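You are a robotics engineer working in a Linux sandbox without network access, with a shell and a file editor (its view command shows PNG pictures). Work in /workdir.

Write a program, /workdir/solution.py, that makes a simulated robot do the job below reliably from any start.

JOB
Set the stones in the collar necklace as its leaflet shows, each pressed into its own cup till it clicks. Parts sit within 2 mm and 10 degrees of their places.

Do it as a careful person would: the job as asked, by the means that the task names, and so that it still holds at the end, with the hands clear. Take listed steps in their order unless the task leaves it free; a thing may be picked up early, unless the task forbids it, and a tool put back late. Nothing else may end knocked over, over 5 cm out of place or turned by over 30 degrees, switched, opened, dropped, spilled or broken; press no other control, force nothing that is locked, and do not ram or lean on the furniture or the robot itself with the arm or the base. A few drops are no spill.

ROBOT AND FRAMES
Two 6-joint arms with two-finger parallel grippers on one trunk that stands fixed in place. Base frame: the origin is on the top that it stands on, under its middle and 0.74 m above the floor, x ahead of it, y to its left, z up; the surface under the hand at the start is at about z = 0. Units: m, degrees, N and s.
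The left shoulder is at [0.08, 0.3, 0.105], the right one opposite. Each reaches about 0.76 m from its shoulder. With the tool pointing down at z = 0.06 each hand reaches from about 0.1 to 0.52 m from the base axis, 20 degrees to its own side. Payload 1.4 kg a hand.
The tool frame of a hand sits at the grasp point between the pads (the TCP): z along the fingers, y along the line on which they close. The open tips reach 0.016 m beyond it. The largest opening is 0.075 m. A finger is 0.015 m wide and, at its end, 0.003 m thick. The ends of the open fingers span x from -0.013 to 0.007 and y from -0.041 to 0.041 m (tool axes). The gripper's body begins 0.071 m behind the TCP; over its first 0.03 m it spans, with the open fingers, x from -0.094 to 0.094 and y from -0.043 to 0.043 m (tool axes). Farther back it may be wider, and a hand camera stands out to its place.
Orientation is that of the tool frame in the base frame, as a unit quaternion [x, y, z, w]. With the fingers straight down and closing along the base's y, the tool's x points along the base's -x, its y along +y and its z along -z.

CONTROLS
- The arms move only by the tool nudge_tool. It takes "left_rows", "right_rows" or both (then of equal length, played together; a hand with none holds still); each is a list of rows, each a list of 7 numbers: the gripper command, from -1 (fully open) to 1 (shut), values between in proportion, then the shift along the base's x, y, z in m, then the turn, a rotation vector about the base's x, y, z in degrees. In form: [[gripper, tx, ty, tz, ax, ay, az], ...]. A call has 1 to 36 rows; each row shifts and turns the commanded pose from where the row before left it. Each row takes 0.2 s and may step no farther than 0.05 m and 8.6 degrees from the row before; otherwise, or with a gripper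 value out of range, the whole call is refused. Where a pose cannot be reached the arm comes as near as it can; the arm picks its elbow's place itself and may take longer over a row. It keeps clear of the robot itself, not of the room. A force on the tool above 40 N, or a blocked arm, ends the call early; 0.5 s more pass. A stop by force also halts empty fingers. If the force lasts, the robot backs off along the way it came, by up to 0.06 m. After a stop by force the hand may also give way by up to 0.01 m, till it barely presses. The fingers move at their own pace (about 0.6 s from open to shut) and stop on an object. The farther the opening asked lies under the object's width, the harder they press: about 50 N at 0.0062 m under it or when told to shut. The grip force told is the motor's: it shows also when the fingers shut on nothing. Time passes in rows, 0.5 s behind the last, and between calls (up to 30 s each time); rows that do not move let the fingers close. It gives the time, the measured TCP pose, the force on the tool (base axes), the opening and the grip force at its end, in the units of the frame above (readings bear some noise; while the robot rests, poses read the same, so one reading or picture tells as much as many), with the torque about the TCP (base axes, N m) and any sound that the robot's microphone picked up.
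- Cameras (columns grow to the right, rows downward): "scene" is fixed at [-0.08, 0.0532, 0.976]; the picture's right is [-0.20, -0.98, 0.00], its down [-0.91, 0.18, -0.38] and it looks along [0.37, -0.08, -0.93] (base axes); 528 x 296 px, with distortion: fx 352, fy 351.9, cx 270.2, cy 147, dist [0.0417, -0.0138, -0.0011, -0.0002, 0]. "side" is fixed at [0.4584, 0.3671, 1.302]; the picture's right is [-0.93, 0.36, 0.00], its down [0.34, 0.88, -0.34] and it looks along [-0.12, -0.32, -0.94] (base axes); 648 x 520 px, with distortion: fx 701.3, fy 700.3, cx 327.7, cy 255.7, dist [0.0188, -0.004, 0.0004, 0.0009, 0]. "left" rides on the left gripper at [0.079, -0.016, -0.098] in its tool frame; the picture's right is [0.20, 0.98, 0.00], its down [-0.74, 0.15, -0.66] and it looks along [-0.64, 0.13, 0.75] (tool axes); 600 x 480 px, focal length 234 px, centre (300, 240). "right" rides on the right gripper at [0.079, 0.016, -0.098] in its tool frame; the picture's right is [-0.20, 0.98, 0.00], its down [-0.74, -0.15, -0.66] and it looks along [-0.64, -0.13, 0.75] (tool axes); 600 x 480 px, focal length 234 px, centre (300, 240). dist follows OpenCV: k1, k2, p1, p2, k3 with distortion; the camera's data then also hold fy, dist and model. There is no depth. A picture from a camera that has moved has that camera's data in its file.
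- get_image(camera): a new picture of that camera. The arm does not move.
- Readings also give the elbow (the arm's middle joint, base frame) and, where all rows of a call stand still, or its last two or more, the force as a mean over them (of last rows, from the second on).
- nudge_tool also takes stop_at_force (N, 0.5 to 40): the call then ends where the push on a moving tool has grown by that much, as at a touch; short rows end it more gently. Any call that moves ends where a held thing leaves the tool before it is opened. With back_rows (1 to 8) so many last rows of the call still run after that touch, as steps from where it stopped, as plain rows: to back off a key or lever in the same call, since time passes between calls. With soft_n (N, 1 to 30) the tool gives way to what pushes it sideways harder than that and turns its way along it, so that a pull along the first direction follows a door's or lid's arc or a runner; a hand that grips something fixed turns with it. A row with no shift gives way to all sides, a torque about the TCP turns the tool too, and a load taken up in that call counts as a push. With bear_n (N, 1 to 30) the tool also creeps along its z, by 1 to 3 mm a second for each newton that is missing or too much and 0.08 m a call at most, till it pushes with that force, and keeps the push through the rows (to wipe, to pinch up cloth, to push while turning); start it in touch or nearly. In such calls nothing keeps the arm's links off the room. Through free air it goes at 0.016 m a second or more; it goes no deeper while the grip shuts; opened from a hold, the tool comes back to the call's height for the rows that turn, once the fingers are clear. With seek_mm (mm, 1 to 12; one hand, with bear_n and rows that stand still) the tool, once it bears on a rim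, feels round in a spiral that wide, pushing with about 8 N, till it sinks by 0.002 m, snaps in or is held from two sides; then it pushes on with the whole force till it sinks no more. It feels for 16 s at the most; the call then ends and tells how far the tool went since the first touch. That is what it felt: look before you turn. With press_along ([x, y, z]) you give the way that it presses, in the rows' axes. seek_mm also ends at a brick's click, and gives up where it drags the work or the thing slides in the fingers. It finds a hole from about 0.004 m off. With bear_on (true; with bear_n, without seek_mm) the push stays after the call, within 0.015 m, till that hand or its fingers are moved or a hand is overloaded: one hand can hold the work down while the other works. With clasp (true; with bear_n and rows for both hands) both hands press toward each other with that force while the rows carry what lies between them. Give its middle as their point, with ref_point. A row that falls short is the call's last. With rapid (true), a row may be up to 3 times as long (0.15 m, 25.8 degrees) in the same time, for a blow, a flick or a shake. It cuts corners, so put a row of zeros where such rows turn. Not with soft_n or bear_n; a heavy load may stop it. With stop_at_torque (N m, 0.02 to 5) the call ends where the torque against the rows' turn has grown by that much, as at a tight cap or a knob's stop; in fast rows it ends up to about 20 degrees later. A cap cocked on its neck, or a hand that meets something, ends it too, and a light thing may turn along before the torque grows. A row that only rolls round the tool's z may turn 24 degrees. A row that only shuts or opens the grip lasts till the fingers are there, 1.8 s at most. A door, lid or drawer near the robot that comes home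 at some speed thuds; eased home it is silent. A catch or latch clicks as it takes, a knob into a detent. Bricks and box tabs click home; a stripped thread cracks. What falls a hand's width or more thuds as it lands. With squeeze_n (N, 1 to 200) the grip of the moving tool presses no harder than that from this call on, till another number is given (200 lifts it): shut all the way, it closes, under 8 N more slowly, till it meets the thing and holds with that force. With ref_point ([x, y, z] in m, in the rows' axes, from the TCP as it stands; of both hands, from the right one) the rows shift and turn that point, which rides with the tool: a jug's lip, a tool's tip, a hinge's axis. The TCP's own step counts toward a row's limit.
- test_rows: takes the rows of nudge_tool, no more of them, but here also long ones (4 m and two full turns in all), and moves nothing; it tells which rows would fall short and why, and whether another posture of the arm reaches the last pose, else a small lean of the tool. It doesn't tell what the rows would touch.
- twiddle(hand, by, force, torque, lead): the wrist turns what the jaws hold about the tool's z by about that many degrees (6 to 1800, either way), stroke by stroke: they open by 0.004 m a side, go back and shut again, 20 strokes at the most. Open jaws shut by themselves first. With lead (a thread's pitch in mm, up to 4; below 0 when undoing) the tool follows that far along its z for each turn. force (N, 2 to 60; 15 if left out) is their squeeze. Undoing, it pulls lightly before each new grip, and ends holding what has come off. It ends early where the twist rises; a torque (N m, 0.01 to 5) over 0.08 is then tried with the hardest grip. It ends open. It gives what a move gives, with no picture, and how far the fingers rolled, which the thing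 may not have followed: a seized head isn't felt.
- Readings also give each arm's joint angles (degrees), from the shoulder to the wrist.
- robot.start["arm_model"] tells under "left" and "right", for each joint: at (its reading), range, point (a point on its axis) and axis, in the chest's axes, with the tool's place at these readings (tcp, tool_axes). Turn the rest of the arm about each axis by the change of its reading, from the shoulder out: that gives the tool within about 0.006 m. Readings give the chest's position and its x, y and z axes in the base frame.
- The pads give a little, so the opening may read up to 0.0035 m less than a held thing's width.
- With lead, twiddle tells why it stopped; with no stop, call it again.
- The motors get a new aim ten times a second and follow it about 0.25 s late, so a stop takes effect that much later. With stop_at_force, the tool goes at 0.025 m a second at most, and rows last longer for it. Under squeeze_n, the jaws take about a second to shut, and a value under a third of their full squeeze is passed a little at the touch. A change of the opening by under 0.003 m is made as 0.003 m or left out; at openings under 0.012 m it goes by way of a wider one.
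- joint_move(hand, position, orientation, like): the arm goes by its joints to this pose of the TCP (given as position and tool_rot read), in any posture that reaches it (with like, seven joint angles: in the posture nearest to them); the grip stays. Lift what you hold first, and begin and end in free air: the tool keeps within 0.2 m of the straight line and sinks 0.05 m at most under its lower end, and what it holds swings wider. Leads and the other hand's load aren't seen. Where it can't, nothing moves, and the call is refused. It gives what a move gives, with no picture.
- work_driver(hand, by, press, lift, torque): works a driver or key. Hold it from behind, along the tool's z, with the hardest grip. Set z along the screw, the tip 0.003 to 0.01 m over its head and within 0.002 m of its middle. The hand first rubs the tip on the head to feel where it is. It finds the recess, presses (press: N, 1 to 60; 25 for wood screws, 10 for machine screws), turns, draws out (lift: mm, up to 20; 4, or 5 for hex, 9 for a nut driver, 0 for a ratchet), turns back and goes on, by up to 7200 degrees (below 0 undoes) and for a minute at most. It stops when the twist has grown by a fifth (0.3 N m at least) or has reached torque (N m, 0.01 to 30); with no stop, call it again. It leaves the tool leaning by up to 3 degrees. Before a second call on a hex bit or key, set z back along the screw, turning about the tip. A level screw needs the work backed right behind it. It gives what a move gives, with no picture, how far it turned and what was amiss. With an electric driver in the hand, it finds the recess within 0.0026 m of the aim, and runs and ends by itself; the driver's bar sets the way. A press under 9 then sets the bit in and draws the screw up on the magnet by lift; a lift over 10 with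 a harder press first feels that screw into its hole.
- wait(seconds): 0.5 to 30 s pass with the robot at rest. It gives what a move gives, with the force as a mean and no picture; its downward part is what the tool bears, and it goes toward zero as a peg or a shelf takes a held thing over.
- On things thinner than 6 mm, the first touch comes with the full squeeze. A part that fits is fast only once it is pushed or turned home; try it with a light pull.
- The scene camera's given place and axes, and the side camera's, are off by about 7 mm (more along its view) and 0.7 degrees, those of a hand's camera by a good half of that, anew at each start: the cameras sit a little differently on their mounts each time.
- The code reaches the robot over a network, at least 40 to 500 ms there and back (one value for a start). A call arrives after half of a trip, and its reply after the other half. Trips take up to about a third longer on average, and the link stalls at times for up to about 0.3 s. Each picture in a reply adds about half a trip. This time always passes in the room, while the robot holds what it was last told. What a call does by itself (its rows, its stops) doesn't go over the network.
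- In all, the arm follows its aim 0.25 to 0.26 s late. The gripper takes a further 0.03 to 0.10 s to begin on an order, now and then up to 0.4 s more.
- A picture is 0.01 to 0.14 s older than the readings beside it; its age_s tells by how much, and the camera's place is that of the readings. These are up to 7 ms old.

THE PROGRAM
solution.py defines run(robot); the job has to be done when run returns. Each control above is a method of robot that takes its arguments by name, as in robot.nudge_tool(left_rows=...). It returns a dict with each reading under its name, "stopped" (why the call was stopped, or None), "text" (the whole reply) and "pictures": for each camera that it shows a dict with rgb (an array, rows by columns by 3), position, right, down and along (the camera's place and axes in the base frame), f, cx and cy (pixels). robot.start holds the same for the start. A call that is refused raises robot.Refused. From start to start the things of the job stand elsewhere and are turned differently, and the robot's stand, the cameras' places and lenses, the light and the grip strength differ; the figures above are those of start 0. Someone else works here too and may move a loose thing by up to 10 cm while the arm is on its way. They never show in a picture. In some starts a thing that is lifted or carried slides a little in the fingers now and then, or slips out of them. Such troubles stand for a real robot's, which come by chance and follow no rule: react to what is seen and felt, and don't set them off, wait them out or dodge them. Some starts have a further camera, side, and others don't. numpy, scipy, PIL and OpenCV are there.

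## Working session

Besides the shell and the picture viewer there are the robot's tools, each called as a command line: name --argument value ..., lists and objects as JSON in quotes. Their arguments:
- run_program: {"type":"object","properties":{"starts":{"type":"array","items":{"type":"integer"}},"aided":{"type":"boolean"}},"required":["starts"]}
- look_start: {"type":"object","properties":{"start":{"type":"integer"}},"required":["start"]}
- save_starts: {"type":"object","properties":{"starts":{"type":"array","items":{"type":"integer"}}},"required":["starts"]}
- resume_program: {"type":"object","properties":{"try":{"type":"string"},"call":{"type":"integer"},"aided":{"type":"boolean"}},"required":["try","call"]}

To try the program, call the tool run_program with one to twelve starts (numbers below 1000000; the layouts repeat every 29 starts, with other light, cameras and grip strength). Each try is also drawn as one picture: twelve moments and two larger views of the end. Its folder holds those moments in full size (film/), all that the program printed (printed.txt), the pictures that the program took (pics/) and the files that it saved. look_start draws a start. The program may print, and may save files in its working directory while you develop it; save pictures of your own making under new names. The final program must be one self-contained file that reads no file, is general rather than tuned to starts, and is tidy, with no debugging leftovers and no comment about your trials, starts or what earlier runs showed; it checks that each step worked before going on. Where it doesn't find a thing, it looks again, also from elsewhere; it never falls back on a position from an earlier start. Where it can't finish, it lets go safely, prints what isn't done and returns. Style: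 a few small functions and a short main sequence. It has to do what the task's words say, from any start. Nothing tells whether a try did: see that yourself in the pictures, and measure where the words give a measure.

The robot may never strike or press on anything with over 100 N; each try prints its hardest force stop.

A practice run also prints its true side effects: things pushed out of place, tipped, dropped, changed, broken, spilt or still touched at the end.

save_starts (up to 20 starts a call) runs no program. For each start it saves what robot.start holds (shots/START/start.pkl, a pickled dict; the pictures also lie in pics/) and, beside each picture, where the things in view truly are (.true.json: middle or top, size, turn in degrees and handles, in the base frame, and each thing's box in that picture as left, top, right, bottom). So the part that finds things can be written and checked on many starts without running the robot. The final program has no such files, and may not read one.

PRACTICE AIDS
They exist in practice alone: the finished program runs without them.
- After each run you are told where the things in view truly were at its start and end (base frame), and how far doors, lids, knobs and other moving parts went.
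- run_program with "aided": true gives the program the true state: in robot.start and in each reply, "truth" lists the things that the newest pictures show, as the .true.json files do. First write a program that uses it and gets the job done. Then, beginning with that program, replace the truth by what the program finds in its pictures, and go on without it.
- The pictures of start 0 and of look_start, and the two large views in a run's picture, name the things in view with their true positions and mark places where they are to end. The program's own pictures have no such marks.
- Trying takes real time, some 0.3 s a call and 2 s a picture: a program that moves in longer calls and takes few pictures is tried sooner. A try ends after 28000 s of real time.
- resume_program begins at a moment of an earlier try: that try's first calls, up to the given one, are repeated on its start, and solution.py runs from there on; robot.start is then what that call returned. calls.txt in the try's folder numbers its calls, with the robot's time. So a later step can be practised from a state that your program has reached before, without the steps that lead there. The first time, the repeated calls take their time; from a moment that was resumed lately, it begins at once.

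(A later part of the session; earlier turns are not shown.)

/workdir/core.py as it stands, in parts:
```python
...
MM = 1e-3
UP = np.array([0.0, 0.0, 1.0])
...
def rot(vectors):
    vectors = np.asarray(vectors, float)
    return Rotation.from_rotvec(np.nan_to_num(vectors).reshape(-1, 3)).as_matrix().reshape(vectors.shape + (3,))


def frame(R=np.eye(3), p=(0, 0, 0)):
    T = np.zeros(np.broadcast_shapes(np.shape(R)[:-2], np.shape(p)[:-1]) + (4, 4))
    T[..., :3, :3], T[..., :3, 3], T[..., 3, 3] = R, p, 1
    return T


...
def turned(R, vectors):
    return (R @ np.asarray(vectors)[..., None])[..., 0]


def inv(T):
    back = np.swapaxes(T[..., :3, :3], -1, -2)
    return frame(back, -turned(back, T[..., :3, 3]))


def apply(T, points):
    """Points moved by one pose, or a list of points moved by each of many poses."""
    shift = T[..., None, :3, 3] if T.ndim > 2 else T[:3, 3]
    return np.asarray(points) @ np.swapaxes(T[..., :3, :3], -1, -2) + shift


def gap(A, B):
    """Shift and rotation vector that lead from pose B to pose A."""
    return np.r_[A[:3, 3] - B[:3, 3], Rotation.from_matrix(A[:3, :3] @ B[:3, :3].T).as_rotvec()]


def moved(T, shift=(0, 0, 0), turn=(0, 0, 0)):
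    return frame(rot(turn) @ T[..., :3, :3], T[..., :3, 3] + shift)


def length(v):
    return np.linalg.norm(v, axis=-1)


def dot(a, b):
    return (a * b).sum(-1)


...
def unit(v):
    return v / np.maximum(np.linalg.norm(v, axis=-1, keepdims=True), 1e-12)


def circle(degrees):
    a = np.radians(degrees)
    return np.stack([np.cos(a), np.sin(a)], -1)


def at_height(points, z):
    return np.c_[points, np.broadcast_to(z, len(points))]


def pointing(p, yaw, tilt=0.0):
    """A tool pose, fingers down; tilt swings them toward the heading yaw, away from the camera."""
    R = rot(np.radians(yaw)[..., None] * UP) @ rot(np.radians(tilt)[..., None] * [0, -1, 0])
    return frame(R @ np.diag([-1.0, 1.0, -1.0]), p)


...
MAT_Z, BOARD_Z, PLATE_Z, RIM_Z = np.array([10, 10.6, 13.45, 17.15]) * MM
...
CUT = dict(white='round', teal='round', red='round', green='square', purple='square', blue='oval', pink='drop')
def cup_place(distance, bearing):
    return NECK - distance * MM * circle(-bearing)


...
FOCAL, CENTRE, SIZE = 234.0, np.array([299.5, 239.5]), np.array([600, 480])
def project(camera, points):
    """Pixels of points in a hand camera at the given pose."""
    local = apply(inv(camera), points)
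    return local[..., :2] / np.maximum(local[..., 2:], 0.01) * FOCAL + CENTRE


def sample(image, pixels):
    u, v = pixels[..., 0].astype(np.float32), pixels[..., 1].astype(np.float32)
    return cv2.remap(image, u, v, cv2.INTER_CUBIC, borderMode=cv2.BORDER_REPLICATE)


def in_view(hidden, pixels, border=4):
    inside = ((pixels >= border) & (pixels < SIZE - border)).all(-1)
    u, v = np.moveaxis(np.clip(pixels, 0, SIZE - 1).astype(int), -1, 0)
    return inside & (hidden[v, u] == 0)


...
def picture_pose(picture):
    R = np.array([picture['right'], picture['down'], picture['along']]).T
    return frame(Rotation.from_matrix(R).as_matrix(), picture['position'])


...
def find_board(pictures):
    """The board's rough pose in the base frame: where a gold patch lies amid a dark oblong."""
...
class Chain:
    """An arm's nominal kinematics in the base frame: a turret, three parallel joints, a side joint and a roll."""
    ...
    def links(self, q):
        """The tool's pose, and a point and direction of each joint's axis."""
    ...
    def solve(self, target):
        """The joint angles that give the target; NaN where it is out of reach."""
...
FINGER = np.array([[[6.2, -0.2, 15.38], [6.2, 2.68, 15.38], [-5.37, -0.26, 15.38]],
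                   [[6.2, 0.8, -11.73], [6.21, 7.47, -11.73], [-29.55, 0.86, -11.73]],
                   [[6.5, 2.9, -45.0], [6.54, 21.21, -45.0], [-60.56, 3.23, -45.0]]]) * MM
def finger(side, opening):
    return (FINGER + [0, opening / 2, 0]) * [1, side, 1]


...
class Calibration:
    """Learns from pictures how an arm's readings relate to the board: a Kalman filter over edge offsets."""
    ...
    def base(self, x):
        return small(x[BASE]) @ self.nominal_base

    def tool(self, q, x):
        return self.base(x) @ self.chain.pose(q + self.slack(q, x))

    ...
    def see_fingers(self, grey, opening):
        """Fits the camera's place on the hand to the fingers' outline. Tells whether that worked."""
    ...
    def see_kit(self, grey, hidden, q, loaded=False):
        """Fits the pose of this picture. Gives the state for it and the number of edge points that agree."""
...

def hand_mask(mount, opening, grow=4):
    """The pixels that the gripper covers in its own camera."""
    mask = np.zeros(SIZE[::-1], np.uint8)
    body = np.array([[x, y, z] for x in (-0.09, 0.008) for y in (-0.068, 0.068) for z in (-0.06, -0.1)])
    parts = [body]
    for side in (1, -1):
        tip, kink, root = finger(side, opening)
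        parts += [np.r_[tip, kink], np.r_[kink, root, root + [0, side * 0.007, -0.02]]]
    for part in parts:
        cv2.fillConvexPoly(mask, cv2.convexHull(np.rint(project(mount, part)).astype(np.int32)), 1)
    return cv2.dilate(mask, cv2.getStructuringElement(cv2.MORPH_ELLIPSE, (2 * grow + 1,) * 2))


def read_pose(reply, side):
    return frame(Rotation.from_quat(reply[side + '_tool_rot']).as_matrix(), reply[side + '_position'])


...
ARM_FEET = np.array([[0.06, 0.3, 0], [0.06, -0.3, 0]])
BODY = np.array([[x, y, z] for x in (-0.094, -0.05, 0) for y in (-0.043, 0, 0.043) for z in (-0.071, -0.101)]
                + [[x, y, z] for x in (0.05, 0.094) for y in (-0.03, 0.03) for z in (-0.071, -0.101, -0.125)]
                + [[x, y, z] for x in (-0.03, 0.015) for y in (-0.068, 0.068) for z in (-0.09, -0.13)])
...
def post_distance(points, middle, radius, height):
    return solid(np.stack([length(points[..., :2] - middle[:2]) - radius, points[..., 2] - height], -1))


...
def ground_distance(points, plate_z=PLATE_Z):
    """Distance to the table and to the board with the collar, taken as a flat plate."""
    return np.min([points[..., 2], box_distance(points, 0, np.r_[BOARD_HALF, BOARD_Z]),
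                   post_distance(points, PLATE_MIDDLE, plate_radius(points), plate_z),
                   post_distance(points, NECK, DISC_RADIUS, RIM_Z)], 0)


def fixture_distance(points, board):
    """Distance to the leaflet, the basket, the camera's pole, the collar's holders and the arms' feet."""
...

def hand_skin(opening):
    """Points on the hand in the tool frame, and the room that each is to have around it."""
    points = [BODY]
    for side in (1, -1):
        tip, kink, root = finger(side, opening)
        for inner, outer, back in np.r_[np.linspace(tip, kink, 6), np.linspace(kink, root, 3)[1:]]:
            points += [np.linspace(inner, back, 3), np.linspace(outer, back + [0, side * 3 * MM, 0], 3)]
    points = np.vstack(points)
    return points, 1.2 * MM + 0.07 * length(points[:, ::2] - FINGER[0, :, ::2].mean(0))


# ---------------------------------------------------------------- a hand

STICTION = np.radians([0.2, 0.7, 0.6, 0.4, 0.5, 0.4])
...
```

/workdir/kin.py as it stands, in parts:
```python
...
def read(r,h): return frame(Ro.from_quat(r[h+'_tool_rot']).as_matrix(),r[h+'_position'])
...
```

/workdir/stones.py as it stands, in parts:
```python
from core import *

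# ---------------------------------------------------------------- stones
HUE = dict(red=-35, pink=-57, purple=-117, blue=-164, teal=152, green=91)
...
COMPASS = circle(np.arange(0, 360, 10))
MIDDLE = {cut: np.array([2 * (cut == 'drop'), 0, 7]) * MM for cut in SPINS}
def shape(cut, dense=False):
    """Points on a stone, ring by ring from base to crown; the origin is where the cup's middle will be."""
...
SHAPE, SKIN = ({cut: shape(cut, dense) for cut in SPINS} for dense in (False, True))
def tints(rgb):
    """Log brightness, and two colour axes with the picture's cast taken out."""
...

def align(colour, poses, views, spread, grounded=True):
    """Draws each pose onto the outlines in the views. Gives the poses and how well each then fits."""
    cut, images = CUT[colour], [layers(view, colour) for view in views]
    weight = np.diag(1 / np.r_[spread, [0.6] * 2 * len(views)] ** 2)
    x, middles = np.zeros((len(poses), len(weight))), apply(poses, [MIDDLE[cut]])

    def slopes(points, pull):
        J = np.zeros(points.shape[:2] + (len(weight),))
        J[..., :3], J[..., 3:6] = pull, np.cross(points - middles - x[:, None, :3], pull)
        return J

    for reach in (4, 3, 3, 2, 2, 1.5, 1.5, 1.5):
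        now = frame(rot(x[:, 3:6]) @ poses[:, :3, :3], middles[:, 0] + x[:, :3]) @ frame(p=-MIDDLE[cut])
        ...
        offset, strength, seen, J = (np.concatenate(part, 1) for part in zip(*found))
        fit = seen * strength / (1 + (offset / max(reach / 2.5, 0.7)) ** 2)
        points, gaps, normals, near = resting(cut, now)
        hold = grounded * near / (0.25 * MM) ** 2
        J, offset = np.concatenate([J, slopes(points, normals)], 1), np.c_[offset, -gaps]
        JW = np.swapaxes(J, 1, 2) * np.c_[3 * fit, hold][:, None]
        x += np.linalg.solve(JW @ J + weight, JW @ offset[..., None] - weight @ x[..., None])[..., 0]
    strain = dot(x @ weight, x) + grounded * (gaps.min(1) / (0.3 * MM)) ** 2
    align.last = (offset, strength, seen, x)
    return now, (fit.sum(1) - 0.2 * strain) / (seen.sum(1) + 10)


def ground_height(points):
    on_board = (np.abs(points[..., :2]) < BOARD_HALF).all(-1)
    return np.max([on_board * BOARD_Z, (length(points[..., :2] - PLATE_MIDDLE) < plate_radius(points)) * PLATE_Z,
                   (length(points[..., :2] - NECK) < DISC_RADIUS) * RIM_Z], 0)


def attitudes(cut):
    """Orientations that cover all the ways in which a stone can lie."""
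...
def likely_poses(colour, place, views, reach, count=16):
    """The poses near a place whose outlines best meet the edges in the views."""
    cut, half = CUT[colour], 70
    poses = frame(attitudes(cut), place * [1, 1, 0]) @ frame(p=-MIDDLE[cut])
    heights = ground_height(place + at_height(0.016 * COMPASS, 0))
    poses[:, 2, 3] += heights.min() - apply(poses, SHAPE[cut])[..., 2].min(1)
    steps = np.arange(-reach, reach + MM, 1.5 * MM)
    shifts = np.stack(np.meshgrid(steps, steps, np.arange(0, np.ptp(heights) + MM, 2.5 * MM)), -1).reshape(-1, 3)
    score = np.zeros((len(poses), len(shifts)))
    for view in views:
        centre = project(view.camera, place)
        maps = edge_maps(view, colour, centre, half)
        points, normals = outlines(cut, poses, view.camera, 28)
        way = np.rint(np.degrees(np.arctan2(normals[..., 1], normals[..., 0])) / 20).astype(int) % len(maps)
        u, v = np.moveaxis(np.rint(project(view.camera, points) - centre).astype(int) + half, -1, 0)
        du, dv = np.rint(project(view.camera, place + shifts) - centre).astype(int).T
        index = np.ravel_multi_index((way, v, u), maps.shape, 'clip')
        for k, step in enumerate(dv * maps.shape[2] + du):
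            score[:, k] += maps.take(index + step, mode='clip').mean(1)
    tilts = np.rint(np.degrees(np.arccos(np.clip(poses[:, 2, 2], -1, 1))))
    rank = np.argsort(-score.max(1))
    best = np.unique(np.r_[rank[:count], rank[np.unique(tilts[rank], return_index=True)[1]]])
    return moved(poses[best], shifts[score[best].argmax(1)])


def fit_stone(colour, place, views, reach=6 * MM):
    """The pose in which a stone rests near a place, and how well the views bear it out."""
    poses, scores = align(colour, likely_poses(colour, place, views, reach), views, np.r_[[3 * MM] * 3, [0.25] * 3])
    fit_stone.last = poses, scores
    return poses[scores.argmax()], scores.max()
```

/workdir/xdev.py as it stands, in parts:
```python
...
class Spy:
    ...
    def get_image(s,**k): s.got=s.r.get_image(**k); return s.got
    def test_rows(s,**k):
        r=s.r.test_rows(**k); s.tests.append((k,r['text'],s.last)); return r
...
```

View /workdir/tmp/a.png

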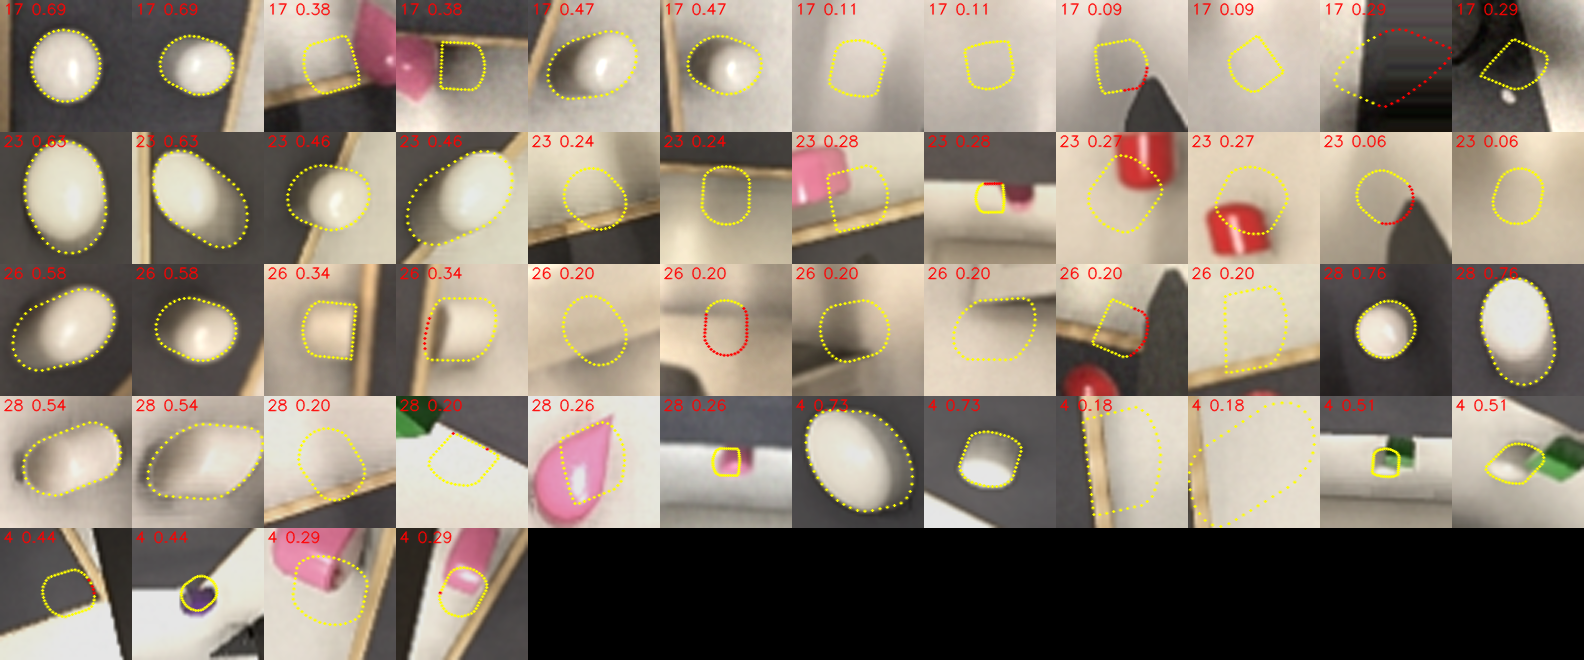

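```bash
cd /workdir && cp core.py core_v2.py && python3 - <<'E'
s=open('core.py').read()
# split: kit/geometry/calibration stay in core, hand moves to hand.py
a=s.index('# ---------------------------------------------------------------- a hand\n')
s=s[:a].rstrip()+'\n'
a=s.index('def hand_skin(opening):')
s=s[:a]+'''def hand_skin():
    """Points on the shut hand in the tool frame, how they move as it opens, and the room that each is to have."""
    points, spread = [BODY], [0 * BODY]
    for side in (1, -1):
        tip, kink, root = finger(side, 0)
        for inner, outer, back in np.r_[np.linspace(tip, kink, 6), np.linspace(kink, root, 3)[1:]]:
            points += [np.linspace(inner, back, 3), np.linspace(outer, back + [0, side * 3 * MM, 0], 3)]
            spread += [[[0, side / 2, 0]] * 6]
    points = np.vstack(points)
    return points, np.vstack(spread), 1.2 * MM + 0.07 * length(points[:, ::2] - FINGER[0, :, ::2].mean(0))


HAND, HAND_SPREAD, HAND_ROOM = hand_skin()
'''
s=s.replace('''def hand_mask(mount, opening, grow=4):
    """The pixels that the gripper covers in its own camera."""
    mask = np.zeros(SIZE[::-1], np.uint8)
    body = np.array([[x, y, z] for x in (-0.09, 0.008) for y in (-0.068, 0.068) for z in (-0.06, -0.1)])
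    parts = [body]
    for side in (1, -1):
        tip, kink, root = finger(side, opening)
        parts += [np.r_[tip, kink], np.r_[kink, root, root + [0, side * 0.007, -0.02]]]
    for part in parts:
        cv2.fillConvexPoly(mask, cv2.convexHull(np.rint(project(mount, part)).astype(np.int32)), 1)
    return cv2.dilate(mask, cv2.getStructuringElement(cv2.MORPH_ELLIPSE, (2 * grow + 1,) * 2))
''','''def covered(camera, solids, grow):
    """The pixels that convex solids cover."""
    mask = np.zeros(SIZE[::-1], np.uint8)
    for corners in solids:
        cv2.fillConvexPoly(mask, cv2.convexHull(np.rint(project(camera, corners)).astype(np.int32)), 1)
    return cv2.dilate(mask, cv2.getStructuringElement(cv2.MORPH_ELLIPSE, (2 * grow + 1,) * 2))


def hand_mask(mount, opening, grow=3):
    """The pixels that the gripper covers in its own camera."""
    parts = [np.array([[x, y, z] for x in (-0.09, 0.008) for y in (-0.068, 0.068) for z in (-0.06, -0.1)])]
    for side in (1, -1):
        tip, kink, root = finger(side, opening)
        parts += [np.r_[tip, kink], np.r_[kink, root, root + [0, side * 0.007, -0.02]]]
    return covered(mount, parts, grow)
''')
s=s.replace('''def circle(degrees):''','''def angle(a, b):
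    return np.degrees(np.arccos(np.clip(dot(unit(a), unit(b)), -1, 1)))


def circle(degrees):''')
s=s.replace('''def pointing(p, yaw''','''def combinations(*values):
    return [grid.ravel() for grid in np.meshgrid(*values, indexing='ij')]


def spun(degrees):
    return rot(np.radians(degrees)[..., None] * UP)


def pointing(p, yaw''')
s=s.replace("R = rot(np.radians(yaw)[..., None] * UP) @ rot(","R = spun(yaw) @ rot(")
open('core.py','w').write(s)

s=open('stones.py').read()
s=s.replace('''def align(colour, poses, views, spread, grounded=True):''','''def align(colour, poses, views, spread, axes=np.eye(3), grounded=False):''')
s=s.replace('''    weight = np.diag(1 / np.r_[spread, [0.6] * 2 * len(views)] ** 2)
''','''    weight = block_diag(*[axes / np.square(part) @ axes.T for part in spread],
                        *[np.eye(2) / view.doubt ** 2 for view in views])
''')
s=s.replace("from core import *","from core import *\nfrom scipy.linalg import block_diag")
s=s.replace("    align.last = (offset, strength, seen, x)\n","")
a=s.index('def fit_stone')
s=s[:a]+'''def fit_stone(colour, place, views, reach=6 * MM):
    """The pose in which a stone rests near a place, how well the views bear it out, and its lead on other attitudes."""
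    on_collar = ground_height(place + at_height(0.01 * COMPASS, 0)).max() > BOARD_Z
    poses, scores = align(colour, likely_poses(colour, place, views, reach), views, (3 * MM, 0.25), grounded=not on_collar)
    best = poses[scores.argmax()]
    return best, scores.max(), scores.max() - scores[angle(poses[:, :3, 2], best[:3, 2]) > 25].max(initial=0)


def likeness(light, tint, colour):
    """How much pixels look like a stone of this colour, from 0 to 1."""
    if colour not in HUE:
        return np.clip((0.16 - length(tint)) / 0.06, 0, 1) * np.clip((light - 0.4) / 0.15, 0, 1)
    along, across = tint @ circle(HUE[colour]), np.abs(tint @ circle(HUE[colour] + 90))
    least, most = dict(red=(0.45, 9), pink=(0.14, 0.52)).get(colour, (0.18, 9))
    return np.clip(np.minimum(np.minimum(along - least, most - along), 0.33 * along - across) / 0.05, 0, 1)


def colour_match(colour, pose, views):
    """The share of a stone in this pose that shows its colour."""
    shares = []
    for view in views:
        v, u = np.nonzero(covered(view.camera, [apply(pose, SHAPE[CUT[colour]])], 0) > view.hidden)
        shares += [likeness(view.light[v, u] / view.white, view.tint[v, u], colour).mean()] if len(v) else []
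    return np.median(shares or [0])


class Stone:
    def __init__(self, colour, pose):
        self.colour, self.cut, self.pose = colour, CUT[colour], pose

    def corners(self):
        return apply(self.pose, SHAPE[self.cut])

    def middle(self):
        return apply(self.pose, MIDDLE[self.cut])

    def tilt(self):
        return angle(self.pose[:3, 2], UP)

    def post(self):
        """The upright cylinder around it: middle, radius and top."""
        middle, radius = cv2.minEnclosingCircle(np.float32(self.corners()[:, :2] / MM))
        return np.array(middle) * MM, (radius + 0.5) * MM, self.corners()[:, 2].max()
'''
s=s.replace('''    heights = ground_height(place + at_height(0.016 * COMPASS, 0))
''','''    heights = ground_height(place + at_height(0.016 * COMPASS, 0))
    heights = np.r_[heights, [RIM_Z + 2 * MM] * int(heights.max() > BOARD_Z)]
''')
s=s.replace("np.arange(0, np.ptp(heights) + MM, 2.5 * MM)","np.arange(0, np.ptp(heights) + MM, 2 * MM)")
open('stones.py','w').write(s)
E
cat > survey.py <<'E'
from stones import *

# ---------------------------------------------------------------- finding the stones

CELL = 2 * MM
AREA = np.stack(np.meshgrid(np.arange(-0.36, 0.2, CELL), np.arange(-0.5, 0.5, CELL), [0], indexing='ij'), -1)[:, :, 0]
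AREA[..., 2] = ground_height(AREA) + 7.5 * MM


def roundness(light):
    """How much of a stone-sized ring of edges surrounds each cell."""
    dx, dy = np.gradient(np.log(np.maximum(light, 0) + 0.1))
    edges = (dx + 1j * dy) ** 2 / (dx ** 2 + dy ** 2 + 0.025 ** 2)
    offsets = (np.arange(-8, 9)[:, None] + 1j * np.arange(-8, 9)) * CELL
    ring = np.exp(-((np.abs(offsets) - 8 * MM) / (3 * MM)) ** 2)
    radial = ring * np.exp(2j * np.angle(offsets))
    around = cv2.filter2D(edges.real, -1, radial.real) + cv2.filter2D(edges.imag, -1, radial.imag)
    straight = np.hypot(cv2.filter2D(edges.real, -1, ring), cv2.filter2D(edges.imag, -1, ring))
    return (around - 0.7 * straight) / ring.sum()


def evidence(colour, views):
    """A map of how much the views suggest a stone of this colour in each cell."""
    total, weights = np.zeros(AREA.shape[:2]), 0.05
    for view in views:
        local, pixels = apply(inv(view.camera), AREA), project(view.camera, AREA)
        seen = in_view(view.hidden, pixels) & (local[..., 2] > 0.03)
        weight = cv2.erode(np.uint8(seen), np.ones((9, 9))) * (0.25 / length(local)) ** 4
        light = sample(view.light, pixels) / view.white
        alike = cv2.GaussianBlur(likeness(light, sample(view.tint, pixels), colour), (0, 0), 2)
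        total += weight * (alike if colour in HUE else 4 * alike * roundness(light))
        weights += weight
    return total / weights


def find_stones(colour, count, views, board, taken):
    """Up to so many stones of a colour that the views show, apart from the places already taken."""
    hints, found = evidence(colour, views) * (fixture_distance(AREA, board) > 0), []
    for place in taken:
        hints[length(AREA[..., :2] - place[:2]) < 15 * MM] = 0
    for _ in range(count + (1 if colour in HUE else 8)):
        cell = np.unravel_index(np.argmax(hints), hints.shape)
        place, hint = AREA[cell], hints[cell]
        hints[length(AREA[..., :2] - place[:2]) < 22 * MM] = 0
        near = [view for view in views if in_view(view.hidden, project(view.camera, place), 15)]
        near = sorted(near, key=lambda view: length(view.camera[:3, 3] - place))[:4]
        if hint > 0.15 and near:
            pose, score, _ = fit_stone(colour, place, near, 12 * MM)
            stone = Stone(colour, pose)
            if all(length(stone.middle() - other)[:2].sum() > 12 * MM for other in taken) and score > 0.25:
                found.append((score + 0.2 * min(hint, 1) + 0.3 * colour_match(colour, pose, near), stone))
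                taken = [*taken, stone.middle()]
    return [stone for _, stone in sorted(found, key=lambda pair: -pair[0])[:count]]
E
sed -i 's/length(stone.middle() - other)\[:2\].sum() > 12 \* MM/length((stone.middle() - other)[:2]) > 12 * MM/' survey.py
cat > hand.py <<'E'
from survey import *

# ---------------------------------------------------------------- a hand

STICTION = np.radians([0.2, 0.7, 0.6, 0.4, 0.5, 0.4])
TUCKED = np.radians([0, 0, 90, 80, 90, 0])
PARKED = np.radians([-45, -15, 100, 80, 90, 0])
WIDEST = 0.075
RANDOM = np.random.default_rng(0)


class View:
    """A hand camera's picture with the poses that go with it."""

    def __init__(self, rgb, tool, mount, hidden, agreeing):
        self.light, self.tint = tints(rgb)
        self.white = np.percentile(self.light[::4, ::4], 90)
        self.tool, self.camera, self.hidden, self.agreeing = tool, tool @ mount, hidden, agreeing
        self.doubt = 0.5 + 1.2 * np.exp(-agreeing / 50)      # pixels


class Hand:
    def __init__(self, robot, side, board, stones):
        self.robot, self.side, self.reply, self.stones = robot, side, robot.start, stones
        self.chain = Chain(robot.start, side)
        self.aim = self.q = self.chain.first
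        self.opening, self.load, self.snaps = WIDEST, np.zeros((0, 3)), 0
        mount = inv(read_pose(robot.start, side)) @ picture_pose(robot.start['pictures'][side])
        self.calibration = Calibration(self.chain, board, mount)

    def call(self, name, **arguments):
        self.reply = getattr(self.robot, name)(**arguments)
        self.q = self.chain.solve(read_pose(self.reply, self.side))
        self.snaps += any(sound in str(self.reply.get('heard')) for sound in ('snap', 'click'))

    def width(self):
        return self.reply[self.side + '_grip_width']

    def pose(self, q=None):
        return self.calibration.tool(self.q if q is None else q, self.calibration.x)

    def joints(self, target):
        return self.calibration.joints(target)

    def board(self):
        return inv(self.calibration.base(self.calibration.x))

    def collar(self):
        return self.calibration.collar(self.calibration.x)

    def reach(self, place):
        return length((place - apply(inv(self.board()), self.chain.points[0]))[..., :2])

    def clearance(self, points, but=None):
        distances = [ground_distance(points, RIM_Z), fixture_distance(points, self.board())]
        distances += [post_distance(points, *stone.post()) for stone in self.stones if stone is not but]
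        return np.min(distances, 0)

    def room(self, poses):
        """The room to spare around the hand and its load at each of these poses."""
        skin = np.r_[HAND + max(self.opening, self.width()) * HAND_SPREAD, self.load]
        return (self.clearance(apply(poses, skin)) - np.r_[HAND_ROOM, [2 * MM] * len(self.load)]).min(-1)

    def effort(self, poses, openings, but=None):
        """How awkward it is to work at each pose, for want of room or of joint travel; endless where it can't be."""
        q, effort = self.joints(poses), np.full(len(poses), np.inf)
        margin = np.minimum(self.chain.margin(q), self.chain.margin(self.joints(moved(poses, 0.03 * UP))))
        fit = margin > 2.5
        points = apply(poses[fit], HAND + np.broadcast_to(openings, len(poses))[fit, None, None] * HAND_SPREAD)
        room = (self.clearance(points, but) - HAND_ROOM).min(-1)
        shoulder = apply(inv(self.board()), self.chain.links(q[fit])[1][:, 1])
        crowding = np.exp((0.05 - length((points - shoulder[:, None])[..., :2]).min(-1)) / 0.01)
        stretch = np.exp((q[fit, 2] - np.radians(25)) / -0.3)
        effort[fit] = np.where(room > 0, 4 * np.exp(-room / (2 * MM)) + 4 * np.exp(-margin[fit] / 8)
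                               + 8 * crowding + 4 * stretch, np.inf)
        return effort

    def rows(self, path, rest=0):
        poses = self.chain.pose(np.array([self.aim, *path]))
        steps = [gap(b, a) for a, b in zip(poses, poses[1:])] + [np.zeros(6)] * rest
        grip = float(np.clip(1 - 2 * self.opening / WIDEST, -1, 1))
        return [[grip, *step[:3].tolist(), *np.degrees(step[3:]).tolist()] for step in steps]

    def play(self, path, rest=0, **options):
        """Runs through joint postures, a row each. Tells whether all of them ran."""
        rows = self.rows(path, rest)
        for k in range(0, len(rows), 36):
            self.call('nudge_tool', **{self.side + '_rows': rows[k:k + 36]}, **options)
            if self.reply['stopped']:
                self.anchor(self.q)
                return False
        self.aim = path[-1] if len(path) else self.aim
        return True

    def anchor(self, q):
        """Sets the command to a posture close by, wherever a stop or a push has left it."""
        pose = self.chain.pose(q)
        try:
            self.call('joint_move', hand=self.side, position=pose[:3, 3].tolist(), like=self.reply[self.side + '_joint angles'],
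                      orientation=Rotation.from_matrix(pose[:3, :3]).as_quat().tolist())
            self.aim = q
        except self.robot.Refused:
            self.aim = self.q

    def allowed(self, path):
        """Whether the robot finds this path clear of itself."""
        tcp = self.chain.pose(np.array(path))[:, :3, 3]
        if length((tcp[:, None] - ARM_FEET)[..., :2]).min() > 0.26 and length(tcp[:, :2]).min() > 0.2:
            return True
        rows = self.rows([path[k] for k in np.unique(np.linspace(0, len(path) - 1, 36).astype(int))])
        return 'fall short' not in self.robot.test_rows(**{self.side + '_rows': rows})['text']

    def between(self, a, b, step=0.03):
        """Postures evenly spaced from a to b."""
        poses = self.chain.pose(np.linspace(a, b, 7))
        steps = np.array([gap(p, o) for o, p in zip(poses, poses[1:])])
        count = 6 * max(length(steps[:, :3]).max() / step, np.degrees(length(steps[:, 3:]).max()) / 7.5)
        return list(np.linspace(a, b, int(count) + 2)[1:])

    def route(self, q, beyond=()):
        """Postures that lead to q through free air, or None. The postures beyond have to be allowed too."""
        if self.chain.margin(np.array([q, *beyond])).min() < 1:
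            return None
        spare = min(self.room(self.pose(np.array([self.aim, q]))).min(), 0.012) - 2 * MM
        for share in (0, 0.1, 0.2, 0.35, 0.6, 1):
            stops = [end + share * (TUCKED - end) * [0, 1, 1, 1, 1, 0] for end in (self.aim, q)]
            stops = [self.aim, *stops, q] if share else stops
            path = sum((self.between(a, b) for a, b in zip(stops, stops[1:])), [])
            if self.room(self.pose(np.array(path))).min() > spare and self.allowed([*path, *beyond]):
                return path
        return None

    def travel(self, target):
        """Goes to a pose in free air. Tells whether it got there."""
        path = self.route(self.joints(target)) if self.room(target) > 0 else None
        return path is not None and self.play(path, rest=3)

    def choose(self, targets, ways_in, costs):
        """The cheapest target that has a route to where its way in begins: its index and that route."""
        postures, costs = self.joints(targets), costs + RANDOM.uniform(0, 0.5, len(costs))
        for _ in range(20):
            if not np.isfinite(costs).any():
                break
            k = np.argmin(costs)
            path = self.route(self.joints(moved(targets[k], -ways_in[k])), [postures[k]])
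            if path is not None:
                return k, path
            costs[length(postures - postures[k]) < 0.2] = np.inf
        return None, None

    def line(self, target, step=8 * MM):
        """Postures along the straight way to a pose nearby, as far as they can be reached."""
        start = self.pose(self.aim)
        way = gap(target, start)
        shares = np.linspace(0, 1, int(max(length(way[:3]) / step, length(way[3:]) / 0.1)) + 2)[1:, None]
        path = self.joints(moved(start, shares * way[:3], shares * way[3:]))
        return list(path[np.cumprod(self.chain.margin(path) > 0.3) > 0])

    def shift(self, by, rest=0):
        return self.play(self.line(moved(self.pose(self.aim), by)), rest)

    def shiver(self, path, sizes):
        """The path with a swing about it: as that dies, the sticking joints end near the middle of their friction."""
        levers = self.chain.slopes(path[-1]) * STICTION[:, None] * [1, 1, 2]
        signs = min(((1, 1, a, b, c, 1) for a in (1, -1) for b in (1, -1) for c in (1, -1)),
                    key=lambda s: length(s @ levers))
        low, high = self.chain.limits.T
        return [np.clip(q + STICTION * signs * size * (-1) ** k, low + 0.01, high - 0.01)
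                for k, (q, size) in enumerate(zip(path, sizes))]

    def ease_to(self, target):
        path = [self.aim, *self.line(target)]
        return self.play(path[1:-1] + self.shiver(path[-1:] * 15, np.linspace(2.2, 0, 15)), rest=1)

    def settle(self, target, tolerance):
        """Comes to rest at a pose nearby, checked by eye. Gives the last view, or None where it was stopped."""
        goal = target
        for gain in (0.8, 0.6, 0.5, 0.4, 0.4):
            if not self.ease_to(goal):
                return None
            view = self.look()
            error = gap(target, view.tool)
            if length(error[:3] / tolerance) < 1:
                break
            goal = moved(goal, gain * error[:3], 0.5 * gain * error[3:])
        return view

    def picture(self):
        reply = self.robot.get_image(camera=self.side)
        self.q = self.chain.solve(picture_pose(reply['pictures'][self.side]) @ inv(self.calibration.nominal_mount))
        return reply['pictures'][self.side]['rgb']

    def look(self, touching=False):
        rgb, c = self.picture(), self.calibration
        hidden = hand_mask(c.mount(c.x), self.width())
        solids = [stone.corners() for stone in self.stones] + [apply(self.pose(), self.load)] * (len(self.load) > 0)
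        camera = c.camera(self.q, c.x)
        solids = [solid for solid in solids if apply(inv(camera), solid)[:, 2].min() > 0.02]
        x, agreeing = c.see_kit(rgb.mean(2, dtype=np.float32), hidden | covered(camera, solids, 3), self.q, touching)
        return View(rgb, c.tool(self.q, x), c.mount(x), hidden, agreeing)

    def look_around(self, place, count, earlier=()):
        """Close views of a place from different sides."""
        offset, yaw, tilt = combinations(range(7), np.arange(0, 360, 24), [-30, -5, 15, 32])
        poses = pointing(place + at_height(0.045 * (offset > 0)[:, None] * circle(60 * offset), 0.045), yaw, tilt)
        mount, postures = self.calibration.mount(self.calibration.x), self.joints(poses)
        sights, self.opening = (poses @ mount)[:, :3, 3] - place, WIDEST
        shown = in_view(hand_mask(mount, self.opening, 30), project(poses @ mount, [place])[:, 0], 50)
        usable = shown & (self.chain.margin(postures) > 3)
        usable[usable] = self.room(poses[usable]) > 6 * MM
        views = []
        for _ in range(25):
            if len(views) == count or not usable.any():
                break
            novelty = np.min([angle(sights, view.camera[:3, 3] - place) for view in [*earlier, *views]]
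                             + [np.full(len(poses), 60)], 0)
            worth = novelty - 300 * length(sights) - 0.12 * np.degrees(np.abs(postures - self.aim).max(1))
            k = np.argmax(np.where(usable, worth, -np.inf))
            if self.travel(poses[k]):
                views.append(self.look())
            usable &= length(postures - postures[k]) > 0.4
        return views

    def around_foot(self, reach, bearing, height, heading, tilt):
        """A pose given from the arm's foot, with angles counted toward the other arm."""
        inward = -1 if self.side == 'left' else 1
        place = np.r_[self.chain.points[0, :2] + reach * circle(inward * bearing), height]
        return inv(self.board()) @ pointing(place, inward * (bearing + heading), tilt)

    def set_opening(self, opening):
        self.opening = opening
        return self.play([], rest=3)

    def park(self):
        path = self.route(PARKED) if np.abs(self.aim - PARKED).max() > 0.01 else []
        return path is not None and self.play(path)
E
```

```text
(no output)
```

```bash
cd /workdir && python3 - <<'E'
s=open('hand.py').read()
s=s.replace("self.opening, self.load, self.snaps = WIDEST, np.zeros((0, 3)), 0","self.opening, self.snaps = WIDEST, 0\n        self.held = None      # a stone whose pose is in the tool frame")
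s=s.replace('''        skin = np.r_[HAND + max(self.opening, self.width()) * HAND_SPREAD, self.load]
        return (self.clearance(apply(poses, skin)) - np.r_[HAND_ROOM, [2 * MM] * len(self.load)]).min(-1)
''','''        load = self.held.corners()[::3] if self.held else HAND[:0]
        skin = np.r_[HAND + max(self.opening, self.width()) * HAND_SPREAD, load]
        return (self.clearance(apply(poses, skin)) - np.r_[HAND_ROOM, [2 * MM] * len(load)]).min(-1)
''')
s=s.replace('''        reply = self.robot.get_image(camera=self.side)
        self.q = self.chain.solve(picture_pose(reply['pictures'][self.side]) @ inv(self.calibration.nominal_mount))
        return reply['pictures'][self.side]['rgb']
''','''        self.call('get_image', camera=self.side)
        picture = self.reply['pictures'][self.side]
        self.q = self.chain.solve(picture_pose(picture) @ inv(self.calibration.nominal_mount))
        return picture['rgb']
''')
s=s.replace('''        solids = [stone.corners() for stone in self.stones] + [apply(self.pose(), self.load)] * (len(self.load) > 0)
''','''        solids = [stone.corners() for stone in self.stones]
        solids += [apply(self.pose(), self.held.corners())] if self.held else []
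''')
open('hand.py','w').write(s)
E
cat > job.py <<'E'
from hand import *
import copy

# ---------------------------------------------------------------- ways to hold a stone

TIP = FINGER[0, 0, 2]
GAP = 4 * MM           # between an open finger and the stone
SEAT_Z = 14.3 * MM     # a stone's base before it is pressed home
# Directions in the stone's plane along which the fingers can close, and how unsure each is.
CLOSINGS = dict(round=dict.fromkeys(range(0, 180, 15), 0), square={45: 0, 135: 0}, oval={90: 0, 0: 5},
                drop={90: 0, 75: 1, 105: 1, 60: 1, 120: 1, 45: 5, 135: 5, 30: 7, 150: 7})
SYMMETRY = dict(round=15, square=90, oval=180, drop=360)
SPOTS = np.c_[tuple(combinations(np.arange(-0.1, 0.09, 0.02), np.r_[-0.22:-0.12:0.02, 0.14:0.23:0.02], [MAT_Z]))]


def grasps(stone):
    """Tool poses in the stone's frame that grip it from above, its width in each, and how unsure each is."""
    up, found = stone.pose[2, :3], []
    spin = np.degrees(np.arctan2(up[1], up[0])) * (stone.cut == 'round')
    closings = [(np.r_[circle(a + spin), 0], UP, 5.4 * MM * UP, flaw) for a, flaw in CLOSINGS[stone.cut].items()]
    for across, along, centre, flaw in closings + [(UP, np.array([1, 0, 0]), MIDDLE[stone.cut], 14)]:
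        extent = (SHAPE[stone.cut] - centre) @ across
        centre = centre + across * (extent.max() + extent.min()) / 2
        side, turn, aside, depth = combinations([1, -1], np.arange(0, 360, 5), [-3, 0, 3], [-1.5, 0, 2, 4, 6])
        y, z = side[:, None] * across, circle(turn) @ [along, np.cross(along, across)]
        holds = frame(np.stack([np.cross(y, z), y, z], -1), centre) @ frame(p=np.c_[aside, 0 * side, depth] * MM - TIP * UP)
        x, _, z = apply(inv(holds), centre + np.linspace(-5, 5, 21)[:, None] * MM * along).T - TIP * UP[:, None, None]
        touched = (np.clip(np.min([-z, 6.2 * MM - x, x + 5.4 * MM - 0.89 * z], 0) / MM, 0, 1)).sum(0) / 2      # mm
        good = (touched > 2.8) & (holds[:, :3, 2] @ up < -0.6) & ((depth >= 2) | (along is UP))
        found.append((holds[good], np.full(good.sum(), np.ptp(extent)),
                      flaw + 5 * np.exp((2.8 - touched[good]) / 1.5) + 0.1 * np.abs(aside[good])))
    return [np.concatenate(part) for part in zip(*found)]


def rightings(cut, holds, openings):
    """Ways to set a held stone down nearer upright: for each hold, tool poses over level ground and their costs."""
    axis = holds[:, 2, :3]
    amounts = np.minimum(np.arange(0, 61, 2.5), angle(axis, -UP)[:, None])
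    turns = rot(np.radians(amounts)[..., None] * unit(np.cross(axis, -UP))[:, None])
    poses = pointing(np.zeros(3), np.zeros(())) @ frame(turns)
    stones, up = poses @ inv(holds)[:, None], np.swapaxes(poses[..., 2, :3], 1, 2)
    lowest = (SHAPE[cut] @ np.swapaxes(stones[..., 2, :3], 1, 2)).min(1) + stones[..., 2, 3]
    skin = (HAND + openings[:, None, None] * HAND_SPREAD) @ up - HAND_ROOM[:, None]
    height = np.maximum(-lowest, 1.2 * MM - skin.min(1))
    middle, fall = turned(stones[..., :3, :3], MIDDLE[cut]) + stones[..., :3, 3], (height + lowest) / MM
    costs = 0.25 * angle(stones[..., :3, 2], UP) + 0.8 * (height + middle[..., 2]) / MM + 0.03 * amounts
    return moved(poses, middle * [-1, -1, 0] + height[..., None] * UP), np.where(fall < 6, costs, np.inf)


def slant_cost(poses):
    return (angle(poses[..., :3, 2], -UP) / 15) ** 2


class Cup:
    def __init__(self, colour, distance, bearing):
        self.colour, self.place, self.stone = colour, np.r_[cup_place(distance, bearing), SEAT_Z], None
        self.seats = frame(spun(np.arange(0, 360, SYMMETRY[CUT[colour]])), self.place)

    def holds(self, stone, hand):
        """Whether the stone sits down in this cup."""
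        seats = hand.collar() @ self.seats
        miss = (stone.pose - seats[0])[:3, 3] / MM
        turn = angle(seats[:, :3, 0], stone.pose[:3, 0]).min()
        return length(miss[:2]) < 1.6 and miss[2] < 1.6 and stone.tilt() < 9 and turn < 12

    def effort(self, hand, holds, openings):
        """For each hold and each seat, how awkward it is to put the stone in."""
        poses = (hand.collar() @ self.seats @ holds[:, None]).reshape(-1, 4, 4)
        costs = hand.effort(poses, np.repeat(openings, len(self.seats))) + 2 * slant_cost(poses)
        return costs.reshape(len(holds), -1)


# ---------------------------------------------------------------- handling one stone

def inspect(hand, stone, count=3):
    """Finds the stone's pose from close by. Tells whether it was there."""
    views = []
    for count in (count, 2):
        views += hand.look_around(stone.middle(), count, views)
        if not views:
            return False
        pose, score, lead = fit_stone(stone.colour, stone.middle(), views, 12 * MM)
        if lead > 0.04 and score > 0.4:
            break
    if score < 0.3 or colour_match(stone.colour, pose, views) < 0.3:
        return False
    stone.pose = pose
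    return True


def still_there(stone, view):
    """Tells whether the view shows the stone where it should be, and takes up a small difference."""
    view = copy.copy(view)
    view.doubt = 0.3
    poses, scores = align(stone.colour, stone.pose[None], [view], ([1.5 * MM, 1.5 * MM, 0.3 * MM], 0.01))
    if scores[0] < 0.15 or colour_match(stone.colour, poses[0], [view]) < 0.25:
        return False
    stone.pose = poses[0]
    return True


def plan_grasp(hand, stone, cup):
    """The best hold that suits what comes next: the hold, the stone's width there and the route; or None."""
    holds, widths, costs = grasps(stone)
    targets, openings = stone.pose @ holds, widths + 2 * GAP
    costs += hand.effort(targets, openings, stone) + 0.3 * slant_cost(targets) + 8 * np.abs(targets[:, 2, 1])
    best = np.argsort(costs)[:min(np.isfinite(costs).sum(), 1500)]
    if not len(best):
        return None
    onward = 20 + rightings(stone.cut, holds[best], openings[best])[1].min(1)
    if stone.tilt() < 10:
        some = best[:2400 // len(cup.seats)]
        hand.stones.remove(stone)
        onward[:len(some)] = np.minimum(onward[:len(some)], cup.effort(hand, holds[some], openings[some]).min(1))
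        hand.stones.append(stone)
    hand.opening = openings[best].min()
    k, path = hand.choose(targets[best], 0.03 * targets[best, :3, 2], costs[best] + np.minimum(onward, 200))
    return None if path is None else (holds[best[k]], widths[best[k]], path)


def pick(hand, stone, hold, width, path):
    """Grips the stone and lifts it. Tells whether the hand has it."""
    hand.opening = width + 2 * GAP
    if not hand.play(path, rest=3) or not still_there(stone, hand.look()):
        return False
    view = hand.settle(stone.pose @ hold, 1.2 * MM)
    if view and hand.set_opening(0, rest=5) and -4.5 * MM < hand.width() - width < 1.5 * MM:
        hand.held = Stone(stone.colour, inv(hold))
        hand.held.pose[:3, 3] += (apply(inv(view.tool), stone.middle()) - hand.held.middle()) * [1, 0, 1]
        hand.stones.remove(stone)
        hand.shift(0.035 * UP, rest=3)
        return True
    hand.set_opening(width + 2 * GAP)
    hand.shift(-0.035 * hand.pose()[:3, 2])
    return False


def check_hold(hand, view):
    """Finds how the stone lies between the fingers, where it may have slid. Tells whether it is still there."""
    held, view = hand.held, copy.copy(view)
    view.doubt = 0.2
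    aside, down, turn = combinations([0, -2.5, 2.5], [0, 2.5, 5], [0, -20, 20])
    slides = frame(rot(np.radians(turn)[:, None] * [0, 1, 0]), held.middle() + np.c_[aside, 0 * down, down] * MM)
    poses = view.tool @ slides @ frame(p=-held.middle()) @ held.pose
    spread = np.array([1, 0.3, 0.6]) * MM, [0.015, 0.04, 0.04 if held.cut == 'drop' else 0.015]
    poses, scores = align(held.colour, poses, [view], spread, view.tool[:3, :3])
    best = np.argmax(scores - 0.04 * (aside != 0) - 0.03 * (down != 0) - 0.06 * (turn != 0))
    held.pose = inv(view.tool) @ poses[best]
    return hand.width() > 6 * MM and colour_match(held.colour, poses[best], [view]) > 0.2


def let_go(hand):
    """Opens the fingers a little and draws them back. Gives the stone as it was let go."""
    stone = Stone(hand.held.colour, hand.pose() @ hand.held.pose)
    hand.held = None
    hand.set_opening(hand.width() + 2 * GAP + MM)
    hand.shift(-0.02 * hand.pose()[:3, 2] + 0.015 * UP, rest=2)
    hand.stones.append(stone)
    return stone


def put_down(hand, next_hand, cup):
    """Sets the held stone on a free spot of the mat, as upright as the hand can."""
    opening = hand.width() + 2 * GAP + MM
    poses, costs = (part[0] for part in rightings(hand.held.cut, inv(hand.held.pose)[None], np.array([opening])))
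    free = np.min([length((SPOTS - stone.middle())[:, :2]) for stone in hand.stones] + [np.ones(len(SPOTS))], 0)
    worth = (8 * np.exp((0.03 - free) / 0.015) + 10 * length(SPOTS - hand.pose()[:3, 3]) + 1e3 * (free < 0.028)
             + sum(((one.reach(SPOTS) - 0.3) / 0.06) ** 2 for one in (hand, next_hand)))
    ways = np.unique(np.minimum(costs, 500).round(2), return_index=True)[1][:16:2]
    spot, way, yaw = combinations(np.argsort(worth)[:12], ways, np.arange(0, 360, 20))
    targets = frame(spun(yaw), SPOTS[spot]) @ poses[way]
    costs = hand.effort(targets, opening) + worth[spot] + np.minimum(costs[way], 500)
    k, path = hand.choose(targets, np.broadcast_to(-0.03 * UP, (len(targets), 3)), costs)
    if path is not None and hand.play(path):
        hand.settle(targets[k], np.array([4, 4, 1.2]) * MM)
    let_go(hand)


def insert(hand, cup):
    """Lowers the held stone into its cup. Tells whether it went in."""
    hold = inv(hand.held.pose)
    costs = cup.effort(hand, hold[None], [hand.width() + 2 * GAP])[0]
    k, path = hand.choose(hand.collar() @ cup.seats @ hold, np.tile(-0.025 * UP, (len(costs), 1)),
                          np.where(costs < 25, costs, np.inf))
    if path is None or not hand.play(path, rest=3) or not check_hold(hand, hand.look()):
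        return False
    for _ in range(3):
        target = hand.collar() @ cup.seats[k] @ inv(hand.held.pose)
        if not np.isfinite(hand.effort(moved(target, 1.5 * MM * UP)[None], hand.width() + 2 * GAP)[0]):
            return False
        view = hand.settle(moved(target, 5.5 * MM * UP), np.array([0.55, 0.55, 1.5]) * MM)
        snaps, above = hand.snaps, hand.aim
        if not view or hand.width() < 6 * MM:
            return False
        below = hand.joints(moved(hand.pose(above), -13 * MM * UP))
        path = np.linspace(above, below, 14)[[*range(14), 13, 13, 13, 13]]
        hand.play(hand.shiver(path, np.r_[[1.2] * 14, 0.9, 0.6, 0.3, 0]), rest=1)
        view = hand.look(touching=True)
        check_hold(hand, view)
        height = (view.tool @ hand.held.pose)[2, 3]
        if hand.snaps > snaps or height < SEAT_Z + 1.5 * MM:
            hand.shift(6 * MM * UP)
            return True
        hand.held.pose[:3, 3] += (RIM_Z - height) * inv(view.tool)[:3, :3] @ (
            (sight := view.camera[:3, 3] - cup.place) / sight[2]) * 0.7
        hand.play(hand.line(moved(hand.pose(above), 5 * MM * UP)))
    return False


def press(hand, stone):
    """Presses on the stone with shut fingertips. Tells whether it clicked."""
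    top = np.r_[stone.middle()[:2], stone.corners()[:, 2].max()]
    yaw, tilt = combinations(np.arange(0, 360, 15), [0, -10, 10, 20, 30])
    targets = pointing(top, yaw, tilt) @ frame(p=-np.c_[(0.4 + 4.5 * np.sign(tilt)) * MM, 0 * tilt, TIP + 0 * tilt])
    costs = hand.effort(targets, 0.0, stone) + 3 * slant_cost(targets)
    costs += 0.02 * np.degrees(np.nan_to_num(np.abs(hand.joints(targets) - hand.aim).max(1)))
    hand.opening, snaps = 0, hand.snaps
    k, path = hand.choose(targets, np.tile(-0.02 * UP, (len(costs), 1)), costs)
    if path is None or not hand.play(path, rest=3) or not hand.settle(moved(targets[k], 4 * MM * UP), 1.5 * MM):
        return False
    above = hand.joints(moved(hand.pose(hand.aim), 8 * MM * UP))
    for force in (8, 17, 24, 30, 30):
        if not hand.play([], rest=12, bear_n=force, press_along=[0, 0, -1]) or hand.snaps > snaps:
            break
    hand.anchor(above)
    hand.shift(0.025 * UP)
    return hand.snaps > snaps


# ---------------------------------------------------------------- the job

SURVEY = np.array([(0.3, 48, 0.1, 90, -25), (0.41, 40, 0.09, 90, -15), (0.4, 15, 0.09, 90, -15), (0.28, 22, 0.1, 90, -25),
                   (0.27, -5, 0.11, 90, -25), (0.3, 10, 0.11, -90, -25), (0.3, 40, 0.1, -90, -25), (0.25, 68, 0.1, -90, -25)])


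class Job:
    def __init__(self, robot):
        board = find_board(list(robot.start['pictures'].values()))
        self.stones, self.empty, self.surveys = [], [], 0
        self.hands = [Hand(robot, side, board, self.stones) for side in ('left', 'right')]
        self.cups = [Cup(*cup) for step in LEAFLET for cup in step]

    def use(self, hand):
        """Clears the other arm out of this one's way."""
        return all(other.park() for other in self.hands if other is not hand)

    def calibrate(self, hand):
        side = 1 if hand.side == 'left' else -1
        hand.travel(hand.around_foot(0.2, 68, 0.09, 22, -5))
        for opening in (0.03, WIDEST):
            hand.set_opening(opening)
            hand.calibration.see_fingers(hand.picture().mean(2, dtype=np.float32), hand.width())
        for x, y, z, yaw, tilt in ((-0.05, 0.04, 0.1, -60, 10), (0, 0.03, 0.08, 10, 15), (-0.02, 0, 0.08, -110, 25)):
            if hand.travel(pointing([x, side * y, z], side * yaw, tilt)):
                yield hand.look()

    def survey(self):
        """Looks over the table with both hands, each time from other places, and lists the loose stones anew."""
        views = []
        for hand in self.hands:
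            self.use(hand)
            views += [] if self.surveys else self.calibrate(hand)
            hand.opening = WIDEST
            for pose in SURVEY + bool(self.surveys) * RANDOM.uniform(-1, 1, SURVEY.shape) * [0.02, 8, 0, 20, 4]:
                views += [hand.look()] if hand.travel(hand.around_foot(*pose)) else []
            views += [hand.look()] if hand.travel(pointing([-0.03, 0, 0.1], -70 * np.sign(hand.pose()[1, 3]), 15)) else []
        self.surveys += 1
        self.stones[:] = [cup.stone for cup in self.cups if cup.stone]
        for colour in sorted(CUT, key='white'.__eq__):
            count = sum(cup.colour == colour and not cup.stone for cup in self.cups)
            taken = [stone.middle() for stone in self.stones] + self.empty * (colour == 'white')
            self.stones += find_stones(colour, count, views, hand.board(), taken) if count else []

    def loose(self, cup):
        """The loose stones for a cup, the handiest first."""
        stones = [s for s in self.stones if s.colour == cup.colour and all(s is not c.stone for c in self.cups)]
        return sorted(stones, key=lambda stone: length(stone.middle() - cup.place))

    def handiest(self, *places):
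        return sorted(self.hands, key=lambda hand: sum(
            weight * (max(hand.reach(place) - 0.4, 0) ** 2 + 10 * max(0.12 - hand.reach(place), 0) ** 2
                      + 0.01 * hand.reach(place)) for weight, place in zip((2, 1), places)))

    def advance(self, cup):
        """Brings a stone a step nearer to being set in this cup."""
        if not self.loose(cup):
            self.survey()
        if not self.loose(cup):
            return self.empty.clear()
        stone = self.loose(cup)[0]
        for hand in self.handiest(stone.middle(), cup.place):
            if hand.reach(stone.middle()) > 0.64 or not self.use(hand):
                continue
            if not inspect(hand, stone):
                self.empty.append(stone.middle())
                return self.stones.remove(stone)
            if cup.holds(stone, hand):
                cup.stone = stone if press(hand, stone) else None
                return
            plan = plan_grasp(hand, stone, cup)
            if plan:
                return pick(hand, stone, *plan) and self.carry(hand, cup, stone.tilt() < 10)

    def carry(self, hand, cup, upright):
        snaps = hand.snaps
        if upright and insert(hand, cup):
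            stone = let_go(hand)
            cup.stone = stone if hand.snaps > snaps else None
        elif hand.width() > 6 * MM:
            put_down(hand, self.handiest(cup.place)[0], cup)
        else:
            hand.held = None


def run(robot):
    job = Job(robot)
    for hand in job.hands:
        hand.park()
        hand.anchor(hand.aim)
    job.survey()
    for cup in job.cups:
        for _ in range(10):
            if not cup.stone:
                job.advance(cup)
    for hand in job.hands:
        hand.park()
    for cup in job.cups:
        if not cup.stone:
            print(f'Not done: the {cup.colour} stone at {(cup.place[:2] / MM).round()} mm is not set.')
E
python3 - <<'E'
s=open('/workdir/hand.py').read()
s=s.replace('''    def set_opening(self, opening):
        self.opening = opening
        return self.play([], rest=3)''','''    def set_opening(self, opening, rest=4):
        self.opening = opening
        return self.play([], rest)''')
open('/workdir/hand.py','w').write(s)
E
python3 -c "import job"
```

```text
(no output)
```

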